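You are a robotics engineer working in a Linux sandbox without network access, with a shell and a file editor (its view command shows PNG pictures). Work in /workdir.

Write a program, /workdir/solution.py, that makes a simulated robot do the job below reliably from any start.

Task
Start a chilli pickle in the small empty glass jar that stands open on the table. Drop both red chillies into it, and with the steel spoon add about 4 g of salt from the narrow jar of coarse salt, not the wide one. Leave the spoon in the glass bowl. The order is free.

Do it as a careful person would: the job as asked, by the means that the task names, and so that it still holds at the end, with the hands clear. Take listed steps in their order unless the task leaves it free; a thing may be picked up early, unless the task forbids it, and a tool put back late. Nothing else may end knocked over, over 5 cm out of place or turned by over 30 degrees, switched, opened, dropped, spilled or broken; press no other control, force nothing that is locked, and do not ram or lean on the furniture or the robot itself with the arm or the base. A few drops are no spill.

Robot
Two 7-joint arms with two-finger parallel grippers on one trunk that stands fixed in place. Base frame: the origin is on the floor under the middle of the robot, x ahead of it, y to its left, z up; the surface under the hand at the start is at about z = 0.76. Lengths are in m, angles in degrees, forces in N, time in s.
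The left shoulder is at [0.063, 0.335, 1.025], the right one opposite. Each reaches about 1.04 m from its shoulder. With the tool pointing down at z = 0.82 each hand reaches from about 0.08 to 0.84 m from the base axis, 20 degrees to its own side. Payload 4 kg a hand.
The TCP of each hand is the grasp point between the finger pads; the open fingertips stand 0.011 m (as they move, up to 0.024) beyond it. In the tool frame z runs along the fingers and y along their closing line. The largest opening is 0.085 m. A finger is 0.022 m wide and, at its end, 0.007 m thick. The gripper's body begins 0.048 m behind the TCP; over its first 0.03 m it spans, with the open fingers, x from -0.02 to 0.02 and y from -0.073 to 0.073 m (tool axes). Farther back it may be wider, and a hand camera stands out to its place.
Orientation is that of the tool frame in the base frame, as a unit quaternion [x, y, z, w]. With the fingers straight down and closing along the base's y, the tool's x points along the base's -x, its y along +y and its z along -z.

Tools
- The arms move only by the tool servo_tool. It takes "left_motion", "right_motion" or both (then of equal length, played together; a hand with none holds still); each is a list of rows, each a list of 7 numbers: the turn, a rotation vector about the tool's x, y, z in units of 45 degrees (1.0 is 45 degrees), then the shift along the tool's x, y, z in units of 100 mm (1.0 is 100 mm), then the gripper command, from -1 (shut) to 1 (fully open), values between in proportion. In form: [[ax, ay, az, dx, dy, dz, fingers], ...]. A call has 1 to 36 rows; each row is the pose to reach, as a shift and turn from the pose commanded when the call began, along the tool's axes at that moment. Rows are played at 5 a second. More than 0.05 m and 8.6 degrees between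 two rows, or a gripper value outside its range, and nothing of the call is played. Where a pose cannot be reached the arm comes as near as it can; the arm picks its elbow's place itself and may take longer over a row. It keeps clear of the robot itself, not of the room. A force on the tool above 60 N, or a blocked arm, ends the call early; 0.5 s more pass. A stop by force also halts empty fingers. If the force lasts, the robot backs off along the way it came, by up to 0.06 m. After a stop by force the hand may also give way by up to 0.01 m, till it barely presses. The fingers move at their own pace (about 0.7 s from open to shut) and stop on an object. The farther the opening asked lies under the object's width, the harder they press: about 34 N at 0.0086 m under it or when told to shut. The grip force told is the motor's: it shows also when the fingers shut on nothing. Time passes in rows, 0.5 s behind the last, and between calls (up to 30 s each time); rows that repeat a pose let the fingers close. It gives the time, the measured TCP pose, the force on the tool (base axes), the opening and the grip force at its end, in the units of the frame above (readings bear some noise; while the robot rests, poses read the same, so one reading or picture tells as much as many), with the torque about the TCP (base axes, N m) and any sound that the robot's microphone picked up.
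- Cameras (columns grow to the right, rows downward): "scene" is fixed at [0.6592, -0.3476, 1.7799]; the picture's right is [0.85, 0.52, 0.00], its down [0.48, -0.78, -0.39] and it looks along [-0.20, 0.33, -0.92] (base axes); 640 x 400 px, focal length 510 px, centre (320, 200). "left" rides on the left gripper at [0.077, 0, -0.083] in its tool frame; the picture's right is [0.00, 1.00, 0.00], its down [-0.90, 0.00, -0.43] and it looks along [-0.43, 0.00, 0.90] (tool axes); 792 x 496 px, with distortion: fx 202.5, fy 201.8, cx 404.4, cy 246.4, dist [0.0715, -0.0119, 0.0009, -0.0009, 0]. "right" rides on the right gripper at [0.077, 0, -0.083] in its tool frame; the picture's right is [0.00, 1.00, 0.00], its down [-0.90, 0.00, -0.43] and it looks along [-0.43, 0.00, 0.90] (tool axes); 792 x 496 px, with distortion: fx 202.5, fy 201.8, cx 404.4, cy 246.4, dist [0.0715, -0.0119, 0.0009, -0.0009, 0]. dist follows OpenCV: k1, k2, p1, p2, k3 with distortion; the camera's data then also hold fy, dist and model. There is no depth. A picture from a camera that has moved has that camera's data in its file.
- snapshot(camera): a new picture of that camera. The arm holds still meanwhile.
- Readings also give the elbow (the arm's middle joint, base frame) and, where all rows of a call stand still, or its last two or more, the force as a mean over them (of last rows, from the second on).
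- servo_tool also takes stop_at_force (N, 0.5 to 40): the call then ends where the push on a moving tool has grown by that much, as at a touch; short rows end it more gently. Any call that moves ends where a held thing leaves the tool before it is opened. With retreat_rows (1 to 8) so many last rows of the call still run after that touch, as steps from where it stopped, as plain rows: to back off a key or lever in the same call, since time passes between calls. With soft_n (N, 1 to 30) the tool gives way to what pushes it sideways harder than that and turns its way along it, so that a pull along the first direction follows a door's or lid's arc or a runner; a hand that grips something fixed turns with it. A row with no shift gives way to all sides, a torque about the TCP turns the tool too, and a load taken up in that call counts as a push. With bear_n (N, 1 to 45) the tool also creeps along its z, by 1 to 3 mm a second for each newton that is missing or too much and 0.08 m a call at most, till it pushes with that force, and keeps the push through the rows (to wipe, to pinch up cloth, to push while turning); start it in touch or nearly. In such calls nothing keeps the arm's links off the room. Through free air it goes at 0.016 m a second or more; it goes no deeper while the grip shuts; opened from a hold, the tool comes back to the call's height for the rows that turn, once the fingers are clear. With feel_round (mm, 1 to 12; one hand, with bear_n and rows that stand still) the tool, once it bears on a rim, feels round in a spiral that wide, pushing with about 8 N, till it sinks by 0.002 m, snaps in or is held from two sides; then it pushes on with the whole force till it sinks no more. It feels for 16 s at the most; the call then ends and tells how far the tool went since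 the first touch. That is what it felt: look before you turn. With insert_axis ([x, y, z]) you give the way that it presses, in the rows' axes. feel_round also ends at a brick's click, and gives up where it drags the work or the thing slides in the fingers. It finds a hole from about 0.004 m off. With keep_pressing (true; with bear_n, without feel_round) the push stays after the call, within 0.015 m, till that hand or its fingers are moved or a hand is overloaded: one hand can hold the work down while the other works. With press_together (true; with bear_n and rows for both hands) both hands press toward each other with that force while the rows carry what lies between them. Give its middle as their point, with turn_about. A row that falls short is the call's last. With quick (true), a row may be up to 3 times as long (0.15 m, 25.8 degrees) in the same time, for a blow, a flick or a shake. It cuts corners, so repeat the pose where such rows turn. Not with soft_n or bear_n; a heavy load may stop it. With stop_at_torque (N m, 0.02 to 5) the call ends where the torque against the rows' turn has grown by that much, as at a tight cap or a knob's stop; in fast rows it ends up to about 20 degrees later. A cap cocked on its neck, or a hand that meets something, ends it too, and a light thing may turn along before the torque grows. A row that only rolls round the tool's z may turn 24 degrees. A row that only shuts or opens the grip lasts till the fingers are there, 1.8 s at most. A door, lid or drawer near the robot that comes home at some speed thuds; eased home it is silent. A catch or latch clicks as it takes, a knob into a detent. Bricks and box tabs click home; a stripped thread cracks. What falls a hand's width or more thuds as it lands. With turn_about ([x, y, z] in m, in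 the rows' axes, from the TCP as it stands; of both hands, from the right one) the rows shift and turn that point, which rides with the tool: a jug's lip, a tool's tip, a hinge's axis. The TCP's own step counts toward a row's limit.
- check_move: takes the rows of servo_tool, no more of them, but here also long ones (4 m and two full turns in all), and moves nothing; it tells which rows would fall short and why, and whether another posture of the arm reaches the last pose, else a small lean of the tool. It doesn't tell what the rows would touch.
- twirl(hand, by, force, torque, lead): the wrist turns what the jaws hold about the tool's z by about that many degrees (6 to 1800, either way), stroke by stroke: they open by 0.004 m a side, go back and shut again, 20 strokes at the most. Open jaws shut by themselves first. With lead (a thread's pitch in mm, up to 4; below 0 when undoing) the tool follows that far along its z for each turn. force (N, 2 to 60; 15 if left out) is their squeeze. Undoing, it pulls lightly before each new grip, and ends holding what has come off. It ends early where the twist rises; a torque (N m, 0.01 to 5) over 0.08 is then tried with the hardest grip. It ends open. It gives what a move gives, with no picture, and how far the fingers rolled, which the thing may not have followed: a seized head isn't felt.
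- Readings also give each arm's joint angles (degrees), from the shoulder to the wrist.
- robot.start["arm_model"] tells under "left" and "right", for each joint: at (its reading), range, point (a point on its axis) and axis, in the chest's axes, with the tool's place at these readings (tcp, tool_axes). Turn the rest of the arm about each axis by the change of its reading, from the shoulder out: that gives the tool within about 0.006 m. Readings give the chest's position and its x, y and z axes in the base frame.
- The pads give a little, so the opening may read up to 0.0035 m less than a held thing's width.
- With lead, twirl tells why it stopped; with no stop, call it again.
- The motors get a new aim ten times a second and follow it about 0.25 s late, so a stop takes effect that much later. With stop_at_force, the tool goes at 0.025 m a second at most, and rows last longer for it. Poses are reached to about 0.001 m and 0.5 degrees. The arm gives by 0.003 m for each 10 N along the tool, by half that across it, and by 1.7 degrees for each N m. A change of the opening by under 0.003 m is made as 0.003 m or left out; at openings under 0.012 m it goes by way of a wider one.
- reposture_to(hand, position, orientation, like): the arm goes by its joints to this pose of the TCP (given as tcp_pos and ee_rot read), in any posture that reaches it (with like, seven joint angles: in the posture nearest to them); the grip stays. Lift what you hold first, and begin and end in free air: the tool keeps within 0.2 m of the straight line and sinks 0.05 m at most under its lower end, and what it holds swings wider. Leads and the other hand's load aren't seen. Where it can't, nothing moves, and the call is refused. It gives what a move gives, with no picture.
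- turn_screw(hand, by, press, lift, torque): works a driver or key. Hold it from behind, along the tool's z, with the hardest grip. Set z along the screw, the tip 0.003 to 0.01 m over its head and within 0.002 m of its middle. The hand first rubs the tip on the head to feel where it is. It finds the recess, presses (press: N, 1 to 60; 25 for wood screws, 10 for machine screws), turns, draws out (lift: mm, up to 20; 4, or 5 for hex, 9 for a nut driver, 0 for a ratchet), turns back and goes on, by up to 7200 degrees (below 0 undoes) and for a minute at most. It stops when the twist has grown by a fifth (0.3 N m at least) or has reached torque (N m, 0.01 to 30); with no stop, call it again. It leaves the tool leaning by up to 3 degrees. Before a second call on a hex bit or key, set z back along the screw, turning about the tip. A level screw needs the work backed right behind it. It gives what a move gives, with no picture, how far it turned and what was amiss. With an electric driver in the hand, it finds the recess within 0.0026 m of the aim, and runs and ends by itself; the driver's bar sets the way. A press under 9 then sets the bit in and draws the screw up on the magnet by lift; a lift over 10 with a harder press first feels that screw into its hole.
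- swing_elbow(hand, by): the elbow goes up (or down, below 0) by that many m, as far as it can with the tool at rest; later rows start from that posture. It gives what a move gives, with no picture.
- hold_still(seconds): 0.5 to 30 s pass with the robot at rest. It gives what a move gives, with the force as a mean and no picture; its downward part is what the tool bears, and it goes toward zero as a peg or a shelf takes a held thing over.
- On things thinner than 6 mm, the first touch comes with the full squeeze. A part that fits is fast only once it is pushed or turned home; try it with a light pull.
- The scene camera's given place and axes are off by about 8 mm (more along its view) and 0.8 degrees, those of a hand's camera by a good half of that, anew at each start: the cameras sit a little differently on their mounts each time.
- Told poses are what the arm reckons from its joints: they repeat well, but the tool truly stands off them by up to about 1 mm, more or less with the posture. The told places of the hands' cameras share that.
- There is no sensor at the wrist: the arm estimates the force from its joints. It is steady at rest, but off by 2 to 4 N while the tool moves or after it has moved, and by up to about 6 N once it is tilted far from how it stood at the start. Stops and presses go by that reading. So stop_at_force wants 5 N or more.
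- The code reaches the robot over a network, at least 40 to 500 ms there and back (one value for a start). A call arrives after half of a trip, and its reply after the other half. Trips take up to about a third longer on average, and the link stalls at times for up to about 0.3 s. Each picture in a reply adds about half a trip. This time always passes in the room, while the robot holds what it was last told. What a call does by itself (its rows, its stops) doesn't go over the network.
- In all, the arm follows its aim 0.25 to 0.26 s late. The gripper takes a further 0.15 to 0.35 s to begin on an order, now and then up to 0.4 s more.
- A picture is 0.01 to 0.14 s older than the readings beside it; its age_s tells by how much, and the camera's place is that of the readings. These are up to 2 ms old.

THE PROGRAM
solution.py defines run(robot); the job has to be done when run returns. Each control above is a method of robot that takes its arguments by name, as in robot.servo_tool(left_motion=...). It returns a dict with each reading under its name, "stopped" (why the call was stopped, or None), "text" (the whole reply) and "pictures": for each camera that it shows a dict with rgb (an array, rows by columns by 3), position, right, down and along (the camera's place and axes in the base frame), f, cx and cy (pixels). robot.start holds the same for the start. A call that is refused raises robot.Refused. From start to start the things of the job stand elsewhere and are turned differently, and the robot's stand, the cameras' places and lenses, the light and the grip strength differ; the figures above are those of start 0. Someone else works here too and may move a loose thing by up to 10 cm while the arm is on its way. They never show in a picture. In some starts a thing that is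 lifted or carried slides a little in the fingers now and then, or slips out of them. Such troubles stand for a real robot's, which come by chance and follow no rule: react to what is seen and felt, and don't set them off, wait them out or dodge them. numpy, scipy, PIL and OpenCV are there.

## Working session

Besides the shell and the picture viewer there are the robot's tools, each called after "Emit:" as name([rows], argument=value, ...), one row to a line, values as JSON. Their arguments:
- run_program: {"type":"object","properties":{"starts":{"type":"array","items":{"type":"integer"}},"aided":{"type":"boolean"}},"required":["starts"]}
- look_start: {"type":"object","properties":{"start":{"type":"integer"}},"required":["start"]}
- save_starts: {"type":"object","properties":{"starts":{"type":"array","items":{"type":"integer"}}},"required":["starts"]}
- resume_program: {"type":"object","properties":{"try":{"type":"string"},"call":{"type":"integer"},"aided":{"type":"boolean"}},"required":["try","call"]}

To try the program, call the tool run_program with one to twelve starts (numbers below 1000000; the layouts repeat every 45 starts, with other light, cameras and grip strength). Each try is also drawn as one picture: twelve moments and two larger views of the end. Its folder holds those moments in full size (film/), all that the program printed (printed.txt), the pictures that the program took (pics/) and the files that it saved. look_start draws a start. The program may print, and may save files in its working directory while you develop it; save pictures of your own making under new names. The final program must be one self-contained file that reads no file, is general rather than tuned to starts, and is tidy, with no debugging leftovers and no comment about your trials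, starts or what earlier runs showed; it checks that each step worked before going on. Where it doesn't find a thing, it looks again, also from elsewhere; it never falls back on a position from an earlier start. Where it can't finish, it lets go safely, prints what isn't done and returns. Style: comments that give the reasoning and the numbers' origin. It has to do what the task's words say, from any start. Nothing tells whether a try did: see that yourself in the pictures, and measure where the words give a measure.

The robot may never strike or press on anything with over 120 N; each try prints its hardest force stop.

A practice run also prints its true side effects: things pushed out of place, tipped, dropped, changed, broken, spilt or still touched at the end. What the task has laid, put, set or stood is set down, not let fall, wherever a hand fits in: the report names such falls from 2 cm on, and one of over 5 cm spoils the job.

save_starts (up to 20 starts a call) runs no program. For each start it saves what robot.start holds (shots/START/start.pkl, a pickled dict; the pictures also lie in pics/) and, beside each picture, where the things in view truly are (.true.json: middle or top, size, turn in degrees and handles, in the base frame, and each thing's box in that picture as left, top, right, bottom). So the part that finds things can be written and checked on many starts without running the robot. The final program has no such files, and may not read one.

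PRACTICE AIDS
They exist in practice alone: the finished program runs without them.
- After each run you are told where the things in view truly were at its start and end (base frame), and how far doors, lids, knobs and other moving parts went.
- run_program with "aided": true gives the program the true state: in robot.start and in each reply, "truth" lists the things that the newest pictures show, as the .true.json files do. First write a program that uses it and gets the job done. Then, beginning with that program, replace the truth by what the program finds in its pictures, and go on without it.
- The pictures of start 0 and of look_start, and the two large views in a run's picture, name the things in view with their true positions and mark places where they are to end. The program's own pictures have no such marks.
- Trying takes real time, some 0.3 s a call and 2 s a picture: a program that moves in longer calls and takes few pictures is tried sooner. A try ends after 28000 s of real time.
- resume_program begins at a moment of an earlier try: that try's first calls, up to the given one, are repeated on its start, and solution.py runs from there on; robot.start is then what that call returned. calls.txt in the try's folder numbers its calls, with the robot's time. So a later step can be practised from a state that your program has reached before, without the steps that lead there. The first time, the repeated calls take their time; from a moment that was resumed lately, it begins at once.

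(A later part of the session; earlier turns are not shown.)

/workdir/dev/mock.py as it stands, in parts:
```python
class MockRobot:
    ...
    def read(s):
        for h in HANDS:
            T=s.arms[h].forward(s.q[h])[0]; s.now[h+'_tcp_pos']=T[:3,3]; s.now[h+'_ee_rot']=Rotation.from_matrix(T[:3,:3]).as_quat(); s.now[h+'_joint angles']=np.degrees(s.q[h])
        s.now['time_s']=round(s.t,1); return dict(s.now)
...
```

```bash
cd /workdir && sed -n 260,500p src/70_salt.py
```

```text
        """To the place and the turn that it had. It is lowered till the table takes it: the last 8 mm
        by feel, or the last 90 where it may hang lower in the hand than it did."""
        def over(height):
            return self.holding("left", shifted(self.home, self.slide + height * UP))

        if self.station:
            self.move_jar(UPRIGHT)
            self.station = None
            self.go_best("left", [(0, [over(0.15)])], steady=True)
        sure = self.see_held_jar()
        self.go("left", over(0.09), step=0.025)
        if sure:
            self.go("left", over(0.025), step=0.025)
            self.see_held_jar()
            self.go("left", over(0.006), step=0.008)
        self.move("left", over(-0.002), step=0.002 if sure else 0.004, stop_at_force=8)
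        DEBUG('   set down', sure, self.now['stopped'], (self.tool('left') @ self.in_hand['left'])[:3, 3] - self.home[:3, 3], self.now['left_contact_force'])
        if np.linalg.norm(self.slide) > 0.005:
            grazing = shifted(self.tool("left"), 0.0015 * UP)
            self.move("left", grazing, shifted(grazing, -self.slide), shifted(self.tool("left"), -self.slide), step=0.012)
        place = carry(self.tool("left"), self.in_hand["left"][:3, 3])
        self.release("left", 0.085)
        self.trails["salt jar"] = [np.array([*self.home[:2, 3], place[2]])]
        self.note("salt jar", place)
        here = self.aim["left"]
        self.go("left", back(here, 0.055), shifted(back(here, 0.095), 0.065 * UP), step=0.02)
        self.still_there("salt jar", "left")

    # -- scooping

    def station_at(self, x, y, more):
        """Poses of the jar at a place for scooping: upright, tilted but drawn back, and in two steps
        pushed over the spoon. It tilts toward the right hand."""
        middle = np.array([x, y, 1.01])
        forward = azimuth_of(middle - self.arms["left"].shoulder) + more
        upright = pose(middle + 0.06 * UP, axes(UP, heading(forward)))
        tilted = swung(upright, middle, heading(forward), JAR_TILT)
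        tilted = swung(tilted, middle, tilted[:3, 2], -JAR_ROLL)
        away = 0.13 * heading(forward + 90)
        return shifted(upright, away), shifted(tilted, away), back(tilted, 0.027), tilted

    def in_jar(self, jar, *keys):
        return [self.holding("right", spoon_in_jar(jar, *key)) for key in keys]

    def scoop_keys(self, jar, depth):
        """The tip slides along the low wall, 4 mm over the glass, and rises out of the heap."""
        return self.in_jar(jar, (0.045, 0.016, 15), (0.058, 0.0295, 15), (depth, 0.0295, 15),
                           (depth - 0.002, 0.012, 0), (0.068, -0.004, -10), SHOW)

    def shed_keys(self, jar, roll):
        return self.in_jar(jar, (0.068, 0, -5), (0.068, 0, -5, -roll), (0.068, 0, -5), SHOW)

    def work_keys(self, jar):
        return self.in_jar(jar, SHOW) + self.scoop_keys(jar, 0.08) + self.shed_keys(jar, 60)

    def go_to_station(self):
        """The place where both arms move most freely, and that leaves the pickle jar clear."""
        stations = [self.station_at(*at) for at in itertools.product((0.54, 0.62, 0.70), (0.08, 0.16, 0.24), (-15, 0, 15))]
        target = self.places["empty jar"]
        costs = np.array([50.0 * max(0, 0.2 - np.linalg.norm((jars[1][:3, 3] - target)[:2])) for jars in stations])
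        for hand, options in (("left", [[self.holding("left", jar) for jar in jars] for jars in stations]),
                              ("right", [self.work_keys(jars[-1]) for jars in stations])):
            paths = [route([self.aim[hand]] + keys, 0.04, 12) for keys in options]
            postures = self.arms[hand].follow(np.tile(self.joints(hand), (len(paths), 1)), paths)
            costs += self.costs(hand, *postures, self.opening(hand), HANDS)
        DEBUG('   stations', np.sort(costs)[:6].round(1), stations[np.argmin(costs)][-1][:3, 3].round(2), round(azimuth_of(stations[np.argmin(costs)][0][:3, 0])))
        if costs.min() >= 100:
            raise GiveUp("the two hands have no place to work together")
        self.station = stations[np.argmin(costs)]
        self.go("left", *[self.holding("left", jar) for jar in self.station[:2]], swing=6)

    def bring_spoon(self):
        """The spoon waits where the jar's mouth will come. The jar stops just short of it, where the left
        camera sees the spoon's point. Returns whether the spoon still lies well in the hand."""
        keys = self.work_keys(self.station[-1])
        if not self.can("right", keys):
            self.go_best("right", [(0, [REST["right"] @ BY_THE_FACES] + keys)])
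        self.go("right", keys[0])
        self.raise_elbow("right")
        self.move_jar(JUST_SHORT)
        if not self.see_held_spoon(self.picture("left")):
            return False
        self.go("right", *self.in_jar(self.station[-1], SHOW))
        self.move_jar(OVER_SPOON)
        return True

    def weigh_by_eye(self, heaped):
        picture = self.picture("left")
        self.see_held_spoon(picture)
        grams = salt_on_spoon(picture, self.tool("right") @ self.in_hand["right"], heaped)
        DEBUG('   LOAD', heaped, round(grams, 2), self.now['time_s'])
        return grams

    def fill_spoon(self, least, most):
        """Scoops deeper while there is too little, and tips some back while there is too much. A spoon
        rolled by 42 degrees keeps about 3 g, at 54 next to nothing."""
        jar, aim = self.station[-1], (least + most) / 2 if most < 2 else 0.85 * most
        load, roll = self.weigh_by_eye(False), 0
        for remaining in range(10)[::-1]:
            if load < least and remaining > 1:
                depth = float(np.clip(self.heap + (aim - load / 2) / GRAMS_PER_DEPTH, 0.061, 0.081))
                keys = self.scoop_keys(jar, depth)
                way = route([self.aim["right"]] + keys[:2], 0.012, 6) + route(keys[1:5], 0.006, 5) + line(*keys[4:], 0.012)
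                if not self.play("right", way):
                    self.feel("right", False)
                    self.go("right", *keys[3:], step=0.006, swing=5)
                before, load, roll = load, self.weigh_by_eye(True), 0
                self.heap = depth - (load - before / 2) / GRAMS_PER_DEPTH + 0.001 * (load < before + 0.1)
                DEBUG('   scooped', round(depth, 4), 'heap', round(self.heap, 4))
            elif load > most:
                roll = max(roll + 3, np.interp(aim, (0.4, 1.5, 3.0, 4.0), (51, 47, 42, 38))) if remaining else 70
                self.go("right", *self.shed_keys(jar, roll), step=0.017, swing=7.5)
                load = self.weigh_by_eye(False)
                DEBUG('   shed', roll)
            else:
                break
        self.on_spoon = load

    # -- into the pickle jar

    def dump_options(self, rim):
        """The spoon first tips its point up, so that the salt rolls back to its middle. Then it goes down into
        the jar as it tips forward, its point 7 mm from the far wall and its handle 4 mm over the near rim: the
        grains slide off 30 to 60 mm deep. From the rim's height they would hit the floor hard enough to jolt
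        the jar along. Rows: the tip's place ahead of, left of and over the mouth's middle; dip; roll."""
        found = []
        toward = azimuth_of(rim - self.arms["right"].shoulder)
        for more, steep, lifted in itertools.product(range(-15, 76, 15), (52, 44, 36), (-16, -6, 5)):
            half, full = (0.003 - 0.0605 * np.tan(np.radians(dip)) for dip in (15 + steep / 2, steep))
            rows = ((0.06, 0.03, 0.125 - 0.003 * lifted, lifted, 0), (0.06, 0.03, 0.11, 5, 0), (0.022, 0, 0.013, 7, 0),
                    (0.024, 0, -0.005, 15, 0), (0.025, 0, -0.018, 23, 0), (0.029, 0, -0.032, 30, 0),
                    (0.030, 0, half, 15 + steep / 2, 0), (0.030, 0, full, steep, 0),
                    (0.025, 0, full + 0.015, steep, -35), (0.023, 0, full + 0.018, steep, -70), (0.018, 0, 0.03, steep, -70))
            level = axes(UP, heading(toward + more))
            keys = [spoon_at(rim + level @ place, toward + more, dip, roll) for *place, dip, roll in rows]
            found.append((abs(more - 40) / 25 + (52 - steep) / 3 + (lifted + 16) / 3, [self.holding("right", key) for key in keys]))
        return found

    def empty_spoon(self):
        index, _ = self.come_to("right", "empty jar", self.dump_options, closer=1, skip=("empty jar",),
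                                steady=True, step=0.025, swing=5)
        _, _, over, *inside, out = self.dump_options(self.places["empty jar"])[index][1]
        self.trails.setdefault("empty jar", [self.places["empty jar"]])
        self.go("right", *line(self.aim["right"], over, 0.02), *route([over] + inside, 0.022, 8.2), *line(inside[-1], out, 0.02), swing=8.3)
        load, self.on_spoon = self.on_spoon, 0.0
        self.salt, self.spooned = self.salt + load, self.spooned + load
        self.count_salt()
        DEBUG('   SALT load %.2f spooned %.2f total %.2f' % (load, self.spooned, self.salt), self.now['time_s'])

    def top_views(self, rim):
        """Poses from which the right camera sees the jar's whole floor through its mouth, past the fingers."""
        toward = azimuth_of(rim - self.arms["right"].shoulder)
        mount = inverse(self.pictures[1].tool) @ self.pictures[1].place()
        found = []
        for more, (dip, roll), side, z in itertools.product(range(-30, 61, 15), ((33, 62), (42, 70)), (-1, 1), (1.0, 1.04, 1.09)):
            R = axes(heading(toward + more, dip), UP) @ turn([0, 0, 1], side * roll)
            eye = np.array([*rim[:2], z]) - 0.012 * heading(toward + more)
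            found.append((abs(more - 20) / 30 + (z - 1) * 60, [pose(eye - R @ mount[:3, 3], R)]))
        return found

    def look_into_jar(self, views):
        """A picture of the pickle jar's floor and the jar's place, or () where the camera cannot be brought
        over it. From more than 22 mm off its axis the neck hides part of the floor."""
        for _ in range(3):
            try:
                self.go_best("right", views(self.places["empty jar"]), steady=True)
            except GiveUp:
                break
            TAG('count')
            picture = self.view("right")
            place, score = find_vessel([picture], "empty jar", self.places["empty jar"], 0.04)
            DEBUG('   top view', place.round(4), round(score, 2), TRUTH('empty jar'))
            if score < 0.35:
                self.find_again("empty jar", "right")
                continue
            self.note("empty jar", place)
            if np.linalg.norm((picture.eye - place)[:2]) < 0.022:
                return picture, place
        return ()

    def count_salt(self):
        """Corrects the estimate by a count in the jar, seen just as its bare floor was. The count is twice as
        exact as the guess on the spoon, but less so where the jar has shifted to other cloth. It is never let
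        stray far from that guess, so that one which misses grains cannot go on asking for more."""
        if not self.bare:
            return
        bare, stood = self.bare
        seen = self.look_into_jar(lambda rim: [(0, [shifted(bare.tool, rim - stood)])])
        if seen:
            counted, trust = salt_in_jar(seen[0], bare, seen[1]), np.interp(np.linalg.norm(seen[1] - stood), (0.005, 0.05), (0.85, 0))
            DEBUG('   counted %.2f trust %.2f' % (counted, trust))
            self.salt = float(np.clip(self.salt + trust * (counted - self.salt), 0.7 * self.spooned, 1.5 * self.spooned))

    def add_salt(self):
        """Salt can't be taken out again, and the amount on the spoon is known less well than that in the
        jar. So the first spoonful is a little short, and smaller ones make up for what is counted."""
        self.place("empty jar"), self.place("salt jar")
        for _ in range(40):
            self.part_hands()
            missing = SALT_WANTED - self.salt
            if missing < 0.45:
                return
            if not self.held["right"]:
                self.return_salt_jar()
                self.take_spoon()
                if not self.show_spoon():
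                    self.lay_spoon_down()
            elif self.on_spoon:
                self.empty_spoon()
            elif not self.held["left"]:
                self.rest("right")
                self.take_salt_jar()
            elif not self.jar_sits_well():
                self.return_salt_jar()
            elif not self.station:
                self.go_to_station()
            elif self.bare is None:
                self.bare = self.look_into_jar(self.top_views)
            elif self.bring_spoon():
                self.fill_spoon(0.65 * missing if missing > 2.5 else max(missing - 0.35, 0.15), 0.9 * missing + 0.25)
            else:
                self.return_salt_jar()
                self.lay_spoon_down()
        raise GiveUp("only about %.1f g are in the jar" % self.salt)

    def return_salt_jar(self):
        if self.held["left"] == "salt jar":
            self.part_hands()
            self.rest("right")
            self.put_salt_jar_back()
            self.rise("left")

    def return_spoon(self):
        if self.held["right"] == "spoon":
            self.lay_spoon_down()
        if self.spoon is None:
            self.look_for_spoon()
```

```bash
cd /workdir && cat src/80_chillies.py src/90_run.py; cat dev/debug.py; cat dev/build.sh; cat exp/none.py
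```

```text
# ---------------------------------------------------------------- the chillies

POD_BALLS = [(x, 0, 0, 0.008) for x in (-0.05, -0.035, -0.02, 0.02, 0.035, 0.05)]     # the stalk may be at either end
FINGERTIP = 0.024           # beyond the TCP, with the fingers nearly shut


def pinch(pod, side, pitch, lean):
    """The fingertips either side of a lying pod, their lowest corner 0.5 mm over the table. The tool
    stands upright with its x along the pod, or is pitched along it and leant across it to reach further."""
    R = axes(-UP, side * pod[:3, 0]) @ turn([0, 1, 0], pitch) @ turn([1, 0, 0], lean)
    height = TABLE + 0.0005 - FINGERTIP * R[2, 2] + 0.011 * abs(R[2, 0]) + 0.012 * abs(R[2, 1])
    across = -0.008 * min(1, pitch / 20)
    along = (pod[2, 3] - height - across * R[2, 0]) / R[2, 2]
    return pose(pod[:3, 3] - R @ [across, 0, along], R)


def pinch_keys(grip):
    """From 0.11 m back the whole pod shows beyond the fingers."""
    return [back(grip, 0.11), back(grip, 0.022), grip, shifted(back(grip, 0.06), 0.07 * UP)]


class Job(Salter):
    def __init__(self, robot):
        super().__init__(robot)
        self.pods = []              # last known poses of the red chillies on the table
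        self.pods_in = 0
        self.red = 0.0              # area of red that has shown in the jar

    def look_around(self):
        self.survey()
        self.pods = find_chillies(self.pictures, Grid.around(*WORKTOP, 0.002))[:2]
        if "glass bowl" in self.places:
            self.see_spoon(self.pictures)

    def chillies_outside(self, pictures, grid):
        """A pod that is in the jar shows through the glass, so the jar is blanked out."""
        x, y, _ = self.place("empty jar")
        for picture in pictures:
            picture.cover = picture.cover + [(x, y, z, 0.046) for z in (0.78, 0.81, 0.84)]
        return find_chillies(pictures, grid)

    def search_chillies(self):
        for hand in HANDS:
            self.rise(hand)
        pictures = []
        for views in (NEAR_VIEWS, VIEWS, MORE_VIEWS):
            pictures += self.look_from(views)
            self.pods = self.chillies_outside(pictures, Grid.around(*WORKTOP, 0.002))[:2 - self.pods_in]
            if self.pods:
                return
        raise GiveUp("no further red chilli is to be seen")

    def drop_options(self, hand, rim, in_hand):
        """The hand lies nearly level, so that the pod hangs into the mouth. Its lower end, up to 58 mm from
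        the fingers, leans back toward the hand and stays 9 mm inside the glass; the fingers keep 7 mm over it.
        Right over the jar the hand hides it, so it comes by a place beside it."""
        pitch = abs(dip_of(UP * in_hand[2, 0] + heading(0) * abs(in_hand[0, 0])))
        toward, side = azimuth_of(rim - self.arms[hand].shoulder), 1 if hand == "left" else -1
        found = []
        for more, dip in itertools.product(range(-75, 76, 15), (-5, 5, 15, 25, 33)):
            if 5 <= dip + pitch <= 46:
                ahead = max(0, 0.058 * np.sin(np.radians(dip + pitch)) - 0.022)
                height = max(0.006, 0.019 + in_hand[0, 3] - (0.0315 + ahead) * np.tan(np.radians(dip)))
                R = axes(heading(toward + more, dip), UP)
                drop = pose(rim + ahead * heading(toward + more) + height * UP - R @ in_hand[:3, 3], R)
                over = shifted(drop, 0.062 * UP)
                beside = shifted(over, 0.012 * UP - 0.05 * heading(toward + more) + side * 0.065 * heading(toward + more + 90))
                found.append((abs(more) / 30 + abs(dip + pitch - 25) / 5, [beside, over, drop, shifted(back(drop, 0.04), 0.08 * UP)]))
        return found

    def drop_cost(self, hand, in_hand):
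        drops = self.rank(hand, self.drop_options(hand, self.place("empty jar"), in_hand), 0.01, HANDS + ("empty jar",))
        return drops[0][0] if drops else 1000

    def plan_pinch(self, pod):
        """The best hand for that pod and its ways of pinching it as (penalty, way), or None."""
        self.room.open_up(pod[:3, 3], 0.14)
        plans = []
        for hand in (h for h in HANDS if not self.held[h]):
            ways = list(itertools.product((1, -1), (0, 15, 28, 40), (0, -15, 15)))
            options = [(way[1] / 2 + abs(way[2]), pinch_keys(pinch(pod, *way))) for way in ways]
            ranked = self.rank(hand, options, 0.036, HANDS)
            if ranked:
                best, far = ways[ranked[0][1]], np.linalg.norm(pod[:3, 3] - self.arms[hand].shoulder)
                plans.append((ranked[0][0] + 20 * far + self.drop_cost(hand, inverse(pinch(pod, *best)) @ pod), hand,
                              [(penalty, way) for (penalty, _), way in zip(options, ways) if way[1] <= best[1]]))
        DEBUG('   pinch plans', [(round(p[0], 1), p[1]) for p in plans])
        return min(plans, key=lambda plan: plan[0])[1:] if plans else None

    def pick_chilli(self, hand, ways):
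        """Takes the first of the known pods. Where that turns out to lie elsewhere, it only notes where."""
        pod = self.pods.pop(0)
        self.rise(hand)
        self.rest(OTHER[hand])
        index = self.go_best(hand, [(penalty, pinch_keys(pinch(pod, *way))) for penalty, way in ways], opening=0.036)
        TAG('pod')
        seen = self.chillies_outside([self.view(hand)], Grid.around(pod[:3, 3], 0.17, 0.001))
        seen = [p for p in seen if all(gap(p, known)[0] > 0.025 for known in self.pods)]
        DEBUG('   pod', pod[:3, 3].round(4), [p[:3, 3].round(4) for p in seen], ways[index], TRUTH('chilli'))
        if not seen:
            return
        seen = min(seen, key=lambda p: gap(p, pod)[0])
        if seen[:3, 0] @ pod[:3, 0] < 0:
            seen = seen @ pose(rotation=turn(UP, 180))
        if gap(seen, pod)[0] > 0.02 or gap(seen, pod)[1] > 20:
            return self.pods.insert(0, seen)
        _, near, grip, up = pinch_keys(pinch(seen, *ways[index][1]))
        self.go(hand, near, step=0.025)
        self.move(hand, grip, step=0.005, stop_at_force=12)
        try:
            self.grasp(hand, "chilli", (0.003, 0.015), inverse(grip) @ seen, POD_BALLS)
            self.go(hand, up, step=0.02)
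        except Slipped:
            self.pods.insert(0, seen)       # it lies about where it was; the next look tells where
            raise

    def drop_chilli(self, hand):
        def options(rim):
            return self.drop_options(hand, rim, self.in_hand[hand])

        self.rise(hand)
        index, _ = self.come_to(hand, "empty jar", options, closer=2, skip=("empty jar",))
        *_, drop, away = options(self.places["empty jar"])[index][1]
        self.go(hand, drop)
        self.release(hand, 0.028)
        self.go(hand, away, step=0.02)
        self.fingers(hand, 0.085)
        self.pods_in += self.chilli_went_in(hand)

    def chilli_went_in(self, hand):
        """More red shows in the jar (a pod adds 200 square mm or more), and no pod lies beside it.
        One pod can hide the other, so the hand looks from up to three places."""
        start = self.aim[hand]
        for aside in (0, 0.05, -0.05):
            spot = start @ pose((0, aside, 0))
            if aside and self.can(hand, [spot]):
                self.go(hand, spot)
            TAG('dropped')
            picture = self.still_there("empty jar", hand)
            if not picture:
                self.find_again("empty jar", hand)
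                picture = self.view(hand)
            red = red_in_jar(picture, self.places["empty jar"])
            beside = [pod for pod in self.chillies_outside([picture], Grid.around(self.places["empty jar"], 0.17, 0.001))
                      if all(gap(pod, known)[0] > 0.025 for known in self.pods)]
            DEBUG('   dropped', len(beside), round(red * 1e6), TRUTH('chilli'))
            self.pods += beside[:1]
            if beside or red > self.red + 0.00012:
                break
        self.red = max(self.red, red)
        return not beside and self.red > 0.00012

    def lay_down(self, hand):
        """On free cloth in the middle: a pod, so that the other hand can take it, and anything else
        that could not be put where it belongs."""
        name = self.held[hand]
        self.rise(hand)
        points = self.room.grid.points(TABLE)
        free = self.room.cloth.copy()
        for x, y, radius, _ in [*self.room.glass.values(), *[(*pod[:2, 3], 0.05, 0) for pod in self.pods]]:
            free &= np.hypot(points[..., 0] - x, points[..., 1] - y) > radius
        room = np.minimum(ndimage.distance_transform_edt(free) * self.room.grid.step, 0.1)
        spot = self.room.grid.at(peak(room - 0.1 * np.hypot(points[..., 0] - 0.5, points[..., 1]))[0], TABLE)
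        rests = [spoon_at(spot + 0.08 * heading(azimuth) + 0.006 * UP, azimuth, 17) if name == "spoon" else
                 pose(spot + (POD_RADIUS + 0.001 if name == "chilli" else JAR_HEIGHT) * UP, axes(UP, heading(azimuth)))
                 for azimuth in range(0, 360, 20)]
        options = [(0, [shifted(grip, 0.13 * UP), shifted(grip, 0.02 * UP), grip, shifted(back(grip, 0.07), 0.05 * UP)])
                   for rest in rests for grip in [self.holding(hand, rest)]]
        index = self.go_best(hand, options, steady=name == "salt jar")
        _, near, down, away = options[index][1]
        self.go(hand, near, step=0.025)
        self.move(hand, down, step=0.005, stop_at_force=10)
        self.release(hand, min(self.width[hand] + 0.022, 0.085))
        if name == "chilli":
            self.pods.insert(0, rests[index])
        self.go(hand, away, step=0.025)

    def add_chillies(self):
        out_of_reach = 0
        for _ in range(20):
            hand = next((h for h in HANDS if self.held[h] == "chilli"), None)
            if self.pods_in == 2:
                return
            if hand and self.drop_cost(hand, self.in_hand[hand]) < 1000:
                self.drop_chilli(hand)
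            elif hand:
                self.lay_down(hand)
            elif not self.pods:
                self.search_chillies()
            elif plan := self.plan_pinch(self.pods[0]):
                self.pick_chilli(*plan)
            elif (out_of_reach := out_of_reach + 1) < len(self.pods) + 1:
                self.pods.append(self.pods.pop(0))
            else:
                raise GiveUp("%d out of reach" % len(self.pods))
        raise GiveUp("only %d got into the jar" % self.pods_in)

    # -- at the end

    def rim_options(self, hand, name, rim):
        """The fingers astride the jar's wall, their lowest corner 14 mm under the rim, and as much of
        them under it before that point of the wall as behind it."""
        toward, found = azimuth_of(rim - self.arms[hand].shoulder), []
        for more, dip, side in itertools.product(range(-60, 61, 20), (45, 33), (1, -1)):
            R = axes(heading(toward + more, dip), UP)
            corner = (rim + side * RIMS[name][0] * heading(toward + more + 90) - 0.014 * UP
                      + 0.014 / np.tan(np.radians(2 * dip)) * heading(toward + more))
            grip = pose(corner - R @ [-0.011, 0, FINGERTIP], R)
            found.append((abs(more) / 30 + (45 - dip) / 4, [shifted(back(grip, 0.03), 0.07 * UP), shifted(grip, 0.025 * UP), grip]))
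        return found

    def bring_back(self, hand, name):
        """Loose grains that keep jostling can walk a jar over the cloth. That shows as many small steps, whereas
        a jar that someone has set elsewhere made one, and is left there. A jar that has walked for over
        20 mm is taken by its rim and set where it stood."""
        def options(rim):
            return self.rim_options(hand, name, rim)

        trail = self.trails[name]
        self.rise(hand)
        self.look_at(hand, name)
        steps = np.linalg.norm(np.diff(trail, axis=0)[:, :2], axis=1)
        DEBUG('   trail', name, (steps * 1000).round(), np.linalg.norm(trail[-1] - trail[0]).round(4), TRUTH(name))
        if np.sum(steps > 0.003) < 2 or np.linalg.norm(trail[-1] - trail[0]) < 0.02:
            return
        index, _ = self.come_to(hand, name, options, opening=0.056, skip=(name,))
        rim = self.places[name]
        _, over, grip = options(rim)[index][1]
        self.go(hand, over, step=0.025)
        if not self.move(hand, grip, step=0.005, stop_at_force=8):
            raise GiveUp("the fingers came down on the rim of the %s" % name)
        self.grasp(hand, name, (0.0012, 0.012), inverse(grip) @ pose(rim), [])
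        try:
            self.go(hand, shifted(grip, 0.005 * UP), shifted(grip, (trail[0] - rim) * [1, 1, 0] + 0.005 * UP), step=0.012)
        finally:
            self.move(hand, shifted(self.aim[hand], (grip[2, 3] - self.aim[hand][2, 3]) * UP), step=0.0025, stop_at_force=8)
            self.release(hand, 0.056)
            self.note(name, carry(self.tool(hand), self.in_hand[hand][:3, 3]))
        self.go(hand, shifted(back(self.aim[hand], 0.03), 0.09 * UP), step=0.025)
        if not self.still_there(name, hand):
            raise GiveUp("the %s is not where it was set" % name)

    def mind_the_jars(self):
        for hand, name in (("left", "salt jar"), ("right", "empty jar")):
            if name in self.trails and name in self.room.glass and not self.held[hand]:
                self.bring_back(hand, name)

    def let_go(self):
        """Whatever has gone wrong, nothing stays in the hands and they end clear of the things."""
        self.part_hands()
        if self.held["left"] and self.station:
            self.move_jar(UPRIGHT)
            self.station = None
        for hand in HANDS:
            if self.held[hand]:
                self.lay_down(hand)
            self.rise(hand)


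def run(robot):
    """The salt goes in first, while the jar's floor is bare and the grains on it can be counted."""
    job = Job(robot)
    steps = (("look over the table", job.look_around), ("add the salt", job.add_salt),
             ("put the salt jar back", job.return_salt_jar), ("leave the spoon in the glass bowl", job.return_spoon),
             ("drop both red chillies in", job.add_chillies), ("leave the jars where they stood", job.mind_the_jars),
             ("clear the hands", job.let_go))
    for text, step in steps:
        try:
            job.insist(step)
        except GiveUp as reason:
            print("Not done: %s (%s)." % (text, reason))
        DEBUG('STEP', text, job.now['time_s'])
    print("In the jar: about %.1f g of salt and %d red chillies." % (job.salt, job.pods_in))

import pickle as _pickle
_last = {}
def DEBUG(*a):
    np.set_printoptions(suppress=True, linewidth=200)
    with open('log.txt', 'a') as f: print(*a, file=f)
def TRUTH(name):
    return [t['centre'] for t in _last.get('truth') or [] if t['name'] == name]
def _picture(self, camera, reply=None, _plain=Hands.picture):
    import sys
    reply = reply or self.robot.snapshot(camera=camera)
    p = _plain(self, camera, reply); _last['truth'] = reply.get('truth'); n = _last['n'] = _last.get('n', -1) + 1
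    chain = []; f = sys._getframe(1)
    while f and len(chain) < 4: chain.append(f.f_code.co_name); f = f.f_back
    meta = dict(name=camera, told=p.told, mount=p.mount.copy(), opening=p.opening, tools={h: self.tool(h) for h in HANDS}, in_hand=dict(getattr(self, 'in_hand', {})),
                load=dict(self.load), places=dict(getattr(self, 'places', {})), truth=_last['truth'], chain=chain, tag=_last.pop('tag', ''), time=self.now['time_s'])
    _last.setdefault('metas', []).append(meta)
    with open('metas.pkl', 'wb') as f: _pickle.dump(_last['metas'], f)
    DEBUG('      pic', n, camera, self.now['time_s'], meta['tag'], chain[:3])
    return p
Hands.picture = _picture
def TAG(t): _last['tag'] = t
class _Logged:
    def __init__(s, robot, hands): s.r, s.h, s.start, s.Refused = robot, hands, robot.start, robot.Refused
    def __getattr__(s, name):
        def call(**k):
            import sys
            r = getattr(s.r, name)(**k)
            if name != 'snapshot':
                hs = [h for h in HANDS if h + '_motion' in k or k.get('hand') == h] or HANDS
                chain = []; f = sys._getframe(1)
                while f and len(chain) < 6: chain.append(f.f_code.co_name); f = f.f_back
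                with open('moves.txt', 'a') as f:
                    print(r['time_s'], name, [c for c in chain if c not in ('play', 'move', 'go')][:3], *[(h, len(k.get(h + '_motion', [])), r[h + '_tcp_pos'], np.round(r[h + '_joint angles']).astype(int).tolist(), r[h + '_gripper_width'], r[h + '_contact_force']) for h in hs],
                          r['stopped'], [l for l in r['text'].split('\n') if not l.startswith(('left_', 'right_', 'time_s', 'chest', 'truth'))], file=f)
            return r
        return call
def _init(self, robot, _plain=Hands.__init__): _plain(self, _Logged(robot, self))
Hands.__init__ = _init
#!/bin/bash
# build.sh [exp file] : solution.py = src/*.py + debug + experiment
cd /workdir; cat src/*.py dev/debug.py $1 > solution.py; python3 -m py_compile solution.py && wc -l solution.py
```

```bash
cd /workdir && ls runs | tail -20; grep -E "check empty|wider|again|top view|trail|STEP|SALT|MISHAP" runs/020_start23/log.txt | cut -c1-200
```

```text
016_start11
016_start12
016_start5
016_start8
017_start11
017_start12
017_start5
017_start8
018_start13
018_start14
018_start17
018_start19
019_start12
019_start20
019_start21
019_start22
020_start23
020_start24
020_start26
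020_start27
STEP look over the table 18.4
   wider [0.9558 0.3058 0.8835] 0.17
      pic 11 left 99.0  ['view', 'find_again', 'come_to']
      pic 12 left 101.5  ['view', 'find_again', 'come_to']
   again salt jar [0.6843 0.0289 0.    ] 0.0 [[0.965, 0.308, 0.821]]
      pic 13 left 104.7  ['view', 'find_again', 'come_to']
   again salt jar [0.9633 0.3079 0.    ] 0.43 [[0.965, 0.308, 0.821]]
   wider [0.9696 0.3125 0.8835] 0.22
   wider [0.9605 0.3073 0.8835] 0.23
   top view [ 0.7937 -0.0214  0.878 ] 0.54 [[0.792, -0.021, 0.819]]
   check empty jar [ 0.7936 -0.0219  0.878 ] [-0.0001 -0.0005  0.    ] 0.7 dip 35 [[0.792, -0.021, 0.819]]
   check empty jar [ 0.7936 -0.0215  0.878 ] [-0.      0.0004  0.    ] 0.66 dip 37 [[0.792, -0.021, 0.819]]
   top view [ 0.8011 -0.028   0.878 ] 0.63 [[0.798, -0.027, 0.819]]
   SALT load 3.01 spooned 3.01 total 3.78 174.4
STEP add the salt 174.4
STEP put the salt jar back 207.0
STEP leave the spoon in the glass bowl 230.6
   check empty jar [ 0.8077 -0.0244  0.878 ] [0.0066 0.0036 0.    ] 0.13 dip 57 [[0.773, 0.07, 0.82]]
   wider [ 0.8099 -0.0658  0.878 ] 0.16
      pic 37 right 252.8  ['view', 'find_again', 'come_to']
      pic 38 right 255.3  ['view', 'find_again', 'come_to']
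   again empty jar [ 0.5211 -0.308   0.    ] 0.0 [[0.756, 0.055, 0.819]]
      pic 39 right 258.6  ['view', 'find_again', 'come_to']
   again empty jar [0.7541 0.047  0.    ] 0.17 [[0.749, 0.049, 0.82]]
      pic 40 right 262.8  ['view', 'find_again', 'come_to']
   again empty jar [0.7541 0.047  0.    ] 0.17 [[0.743, 0.056, 0.82]]
      pic 41 right 266.3  ['view', 'find_again', 'come_to']
   again empty jar [ 0.6681 -0.119   0.    ] 0.31 [[0.732, 0.04, 0.82]]
   check empty jar [ 0.6583 -0.1112  0.878 ] [-0.0094  0.0068  0.    ] 0.18 dip 57 [[0.735, 0.034, 0.82]]
   wider [ 0.6583 -0.1112  0.878 ] 0.18
      pic 43 right 272.5  ['view', 'find_again', 'come_to']
      pic 44 right 276.1  ['view', 'find_again', 'come_to']
   again empty jar [ 0.3877 -0.398   0.    ] 0.0 [[0.727, 0.016, 0.82]]
      pic 45 right 281.0  ['view', 'find_again', 'come_to']
   again empty jar [ 0.5627 -0.083   0.    ] 0.13 [[0.719, 0.021, 0.82]]
      pic 46 right 283.7  ['view', 'find_again', 'come_to']
   again empty jar [ 0.6327 -0.171   0.    ] 0.13 [[0.709, 0.022, 0.82]]
      pic 47 right 286.4  ['view', 'find_again', 'come_to']
   again empty jar [0.7289 0.0205 0.    ] 0.32 [[0.713, 0.023, 0.819]]
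   check empty jar [0.7193 0.0154 0.878 ] [-0.0073 -0.0083  0.    ] 0.09 dip 57 [[0.703, 0.021, 0.82]]
   wider [0.7052 0.0247 0.878 ] 0.67
   check empty jar [0.7046 0.0196 0.878 ] [-0.0006 -0.0052  0.    ] 0.65 dip 59 [[0.703, 0.02, 0.82]]
   check empty jar [0.7014 0.0266 0.878 ] [-0.0032  0.0071  0.    ] 0.63 dip 60 [[0.703, 0.028, 0.82]]
   check empty jar [0.7042 0.0298 0.878 ] [0.0028 0.0032 0.    ] 0.64 dip 59 [[0.703, 0.03, 0.819]]
      pic 52 right 290.0  ['view', 'find_again', 'come_to']
      pic 53 right 296.3  ['view', 'find_again', 'come_to']
   again empty jar [ 0.4242 -0.2502  0.    ] 0.0 [[0.7, 0.048, 0.82]]
      pic 54 right 300.1  ['view', 'find_again', 'come_to']
   again empty jar [0.7032 0.0461 0.    ] 0.49 [[0.707, 0.042, 0.82]]
   check empty jar [0.7035 0.0475 0.878 ] [ 0.0002 -0.0015  0.    ] 0.02 dip 58 [[0.71, 0.033, 0.819]]
   wider [0.712  0.0317 0.878 ] 0.69
   check empty jar [0.7165 0.0424 0.878 ] [0.0045 0.0107 0.    ] 0.68 dip 60 [[0.717, 0.044, 0.82]]
   check empty jar [0.7206 0.0472 0.878 ] [0.0041 0.0049 0.    ] 0.65 dip 58 [[0.719, 0.047, 0.82]]
   check empty jar [0.7168 0.0485 0.878 ] [-0.0038  0.0013  0.    ] 0.7 dip 56 [[0.714, 0.049, 0.82]]
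      pic 59 right 302.4  ['view', 'find_again', 'come_to']
      pic 60 right 307.6  ['view', 'find_again', 'come_to']
   again empty jar [ 0.4368 -0.2315  0.    ] 0.0 [[0.715, 0.044, 0.82]]
      pic 61 right 311.3  ['view', 'find_again', 'come_to']
   again empty jar [ 0.7158 -0.0505  0.    ] 0.12 [[0.706, 0.035, 0.82]]
      pic 62 right 314.2  ['view', 'find_again', 'come_to']
   again empty jar [0.7138 0.0455 0.    ] 0.62 [[0.711, 0.044, 0.82]]
MISHAP the empty jar does not stay in its place 314.2 None [array([0.519, 0.33 , 1.05 ]), array([0.557, 0.008, 0.98 ])]
   check empty jar [0.7224 0.0453 0.878 ] [0.0084 0.0001 0.    ] 0.7 dip 57 [[0.722, 0.043, 0.819]]
   check empty jar [0.722  0.0475 0.878 ] [-0.0004  0.0022  0.    ] 0.72 dip 57 [[0.723, 0.042, 0.82]]
   check empty jar [0.7153 0.039  0.878 ] [-0.0066 -0.0085  0.    ] 0.56 dip 68 [[0.715, 0.036, 0.82]]
   check empty jar [0.7132 0.0358 0.878 ] [-0.0021 -0.0032  0.    ] 0.48 dip 72 [[0.713, 0.034, 0.82]]
   check empty jar [0.702  0.0418 0.878 ] [-0.0112  0.006   0.    ] 0.62 dip 68 [[0.702, 0.037, 0.82]]
   check empty jar [0.7008 0.0418 0.878 ] [-0.0013  0.      0.    ] 0.71 dip 70 [[0.701, 0.043, 0.82]]
   check empty jar [0.6893 0.0336 0.878 ] [-0.0115 -0.0083  0.    ] 0.08 dip 58 [[0.696, 0.021, 0.82]]
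   wider [0.697  0.0252 0.878 ] 0.66
   check empty jar [0.6965 0.0172 0.878 ] [-0.0005 -0.008   0.    ] 0.6 dip 61 [[0.696, 0.014, 0.82]]
   check empty jar [0.6971 0.0122 0.878 ] [ 0.0006 -0.005   0.    ] 0.56 dip 63 [[0.692, 0.006, 0.819]]
   check empty jar [0.6964 0.0068 0.878 ] [-0.0007 -0.0054  0.    ] 0.58 dip 64 [[0.699, 0.006, 0.82]]
      pic 74 right 363.5  ['view', 'find_again', 'come_to']
      pic 75 right 368.7  ['view', 'find_again', 'come_to']
   again empty jar [ 0.4164 -0.2732  0.    ] 0.0 [[0.735, 0.013, 0.82]]
      pic 76 right 372.4  ['view', 'find_again', 'come_to']
   again empty jar [0.5954 0.0678 0.    ] 0.09 [[0.745, 0.001, 0.82]]
      pic 77 right 375.3  ['view', 'find_again', 'come_to']
   again empty jar [0.7454 0.0018 0.    ] 0.43 [[0.745, 0.0, 0.82]]
   check empty jar [ 0.746  -0.0074  0.878 ] [-0.0015 -0.0091  0.    ] 0.67 dip 58 [[0.746, -0.008, 0.82]]
   check empty jar [ 0.7458 -0.0145  0.878 ] [-0.0002 -0.0071  0.    ] 0.66 dip 60 [[0.743, -0.014, 0.82]]
   check empty jar [ 0.7499 -0.0214  0.878 ] [ 0.0041 -0.0069  0.    ] 0.64 dip 61 [[0.75, -0.024, 0.82]]
   check empty jar [ 0.7567 -0.0218  0.878 ] [ 0.0068 -0.0004  0.    ] 0.59 dip 62 [[0.753, -0.021, 0.822]]
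      pic 82 right 378.8  ['view', 'find_again', 'come_to']
      pic 83 right 383.9  ['view', 'find_again', 'come_to']
   again empty jar [ 0.4767 -0.3018  0.    ] 0.0 [[0.738, -0.013, 0.82]]
      pic 84 right 386.6  ['view', 'find_again', 'come_to']
   again empty jar [ 0.6634 -0.1088  0.    ] 0.11 [[0.734, 0.008, 0.82]]
      pic 85 right 389.4  ['view', 'find_again', 'come_to']
   again empty jar [0.7326 0.0052 0.    ] 0.54 [[0.726, 0.002, 0.82]]
   check empty jar [0.7273 0.0028 0.878 ] [-0.0017  0.0011  0.    ] 0.7 dip 58 [[0.725, 0.001, 0.82]]
   check empty jar [0.728  0.0019 0.878 ] [ 0.0008 -0.0009  0.    ] 0.63 dip 68 [[0.726, 0.001, 0.82]]
   check empty jar [0.7275 0.0015 0.878 ] [-0.0005 -0.0004  0.    ] 0.77 dip 68 [[0.726, 0.001, 0.82]]
STEP drop both red chillies in 403.2
   trail salt jar [14. 14.  1.  0.  1.] 0.0272 [[0.963, 0.308, 0.821]]
   check empty jar [0.7247 0.0054 0.878 ] [-0.0028  0.0039  0.    ] 0.74 dip 66 [[0.723, 0.004, 0.82]]
   check empty jar [0.7249 0.0054 0.878 ] [ 0.0002 -0.      0.    ] 0.74 dip 66 [[0.723, 0.004, 0.82]]
   trail empty jar [ 14.  14.  10. 161. 154.  21.   5.   8.   4.  19.  19.  12.   6.   4.   4.   8.   2.  11.   4.  13.   1.  17.   8.   5.   5.  51.   9.   7.   8.   7.  36.   2.   1.   1.   5.   0.]
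   check empty jar [0.7259 0.0033 0.878 ] [ 0.001  -0.0021  0.    ] 0.68 dip 77 [[0.724, 0.002, 0.82]]
   check empty jar [ 0.713  -0.0727  0.878 ] [-0.0524 -0.0524 -0.0006] -0.0 dip 78 [[0.768, 0.003, 0.82]]
   wider [0.7714 0.0014 0.878 ] 0.69
   check empty jar [0.7749 0.0043 0.878 ] [0.0035 0.0028 0.    ] 0.71 dip 73 [[0.774, 0.004, 0.82]]
   check empty jar [0.773  0.0049 0.878 ] [-0.0018  0.0006  0.    ] 0.71 dip 72 [[0.772, 0.004, 0.819]]
STEP leave the jars where they stood 440.1
STEP clear the hands 440.1
```

```bash
cd /workdir && cat > /tmp/chk.py <<'E'
import glob,re,numpy as np,collections
rows=collections.defaultdict(list)
for f in sorted(glob.glob('runs/019_*/log.txt')+glob.glob('runs/020_*/log.txt')):
    L=open(f).read().split('\n')
    for i,l in enumerate(L):
        m=re.match(r"\s+check (.+?) \[(.*?)\] \[(.*?)\] ([\d.]+) dip (\d+) (.*)",l)
        if m:
            name=m[1]; p=np.array(m[2].split(),float); d=np.array(m[3].split(),float); tr=eval(m[6])
            e=np.linalg.norm(p[:2]-np.array(tr[0][:2]))*1000 if tr else -1
            chain=re.findall(r"'(\w+)'",L[i-1])
            rows[name].append((float(m[4]),int(m[5]),round(np.linalg.norm(d)*1000,1),round(e,1),f[5:17],chain[-1] if chain else ''))
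for n,r in rows.items():
    print(n,len(r))
    for x in sorted(r):
        if x[0]<0.4: print('  ',x)
    print('  strong errs',np.percentile([x[3] for x in r if x[0]>=0.4 and x[3]>=0],[50,90,100]))
E
python3 /tmp/chk.py
```

```text
glass bowl 35
  strong errs [1.1  2.14 3.  ]
salt jar 42
   (0.17, 27, np.float64(9.1), np.float64(9.5), '020_start23/', 'come_to')
   (0.19, 29, np.float64(0.5), np.float64(7.0), '020_start23/', 'come_to')
   (0.21, 30, np.float64(3.6), np.float64(1.7), '020_start23/', 'come_to')
   (0.22, 30, np.float64(1.1), np.float64(1.1), '020_start23/', 'come_to')
   (0.22, 30, np.float64(6.5), np.float64(6.4), '020_start23/', 'come_to')
   (0.23, 27, np.float64(11.1), np.float64(4.6), '020_start23/', 'come_to')
  strong errs [1.25 2.15 2.7 ]
empty jar 150
   (0.01, 56, np.float64(12.7), np.float64(23.1), '019_start20/', 'come_to')
   (0.02, 58, np.float64(1.5), np.float64(15.9), '020_start23/', 'come_to')
   (0.08, 58, np.float64(14.2), np.float64(14.3), '020_start23/', 'come_to')
   (0.09, 57, np.float64(11.1), np.float64(17.2), '020_start23/', 'come_to')
   (0.13, 57, np.float64(7.5), np.float64(100.6), '020_start23/', 'come_to')
   (0.18, 57, np.float64(11.6), np.float64(164.2), '020_start23/', 'come_to')
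   (0.24, 57, np.float64(10.7), np.float64(2.8), '020_start24/', 'come_to')
   (0.31, 59, np.float64(1.5), np.float64(16.8), '019_start20/', 'chilli_went_in')
   (0.33, 65, np.float64(13.3), np.float64(14.1), '019_start20/', 'chilli_went_in')
   (0.36, 60, np.float64(5.2), np.float64(16.4), '019_start20/', 'chilli_went_in')
  strong errs [ 1.3  2.9 15.2]
```

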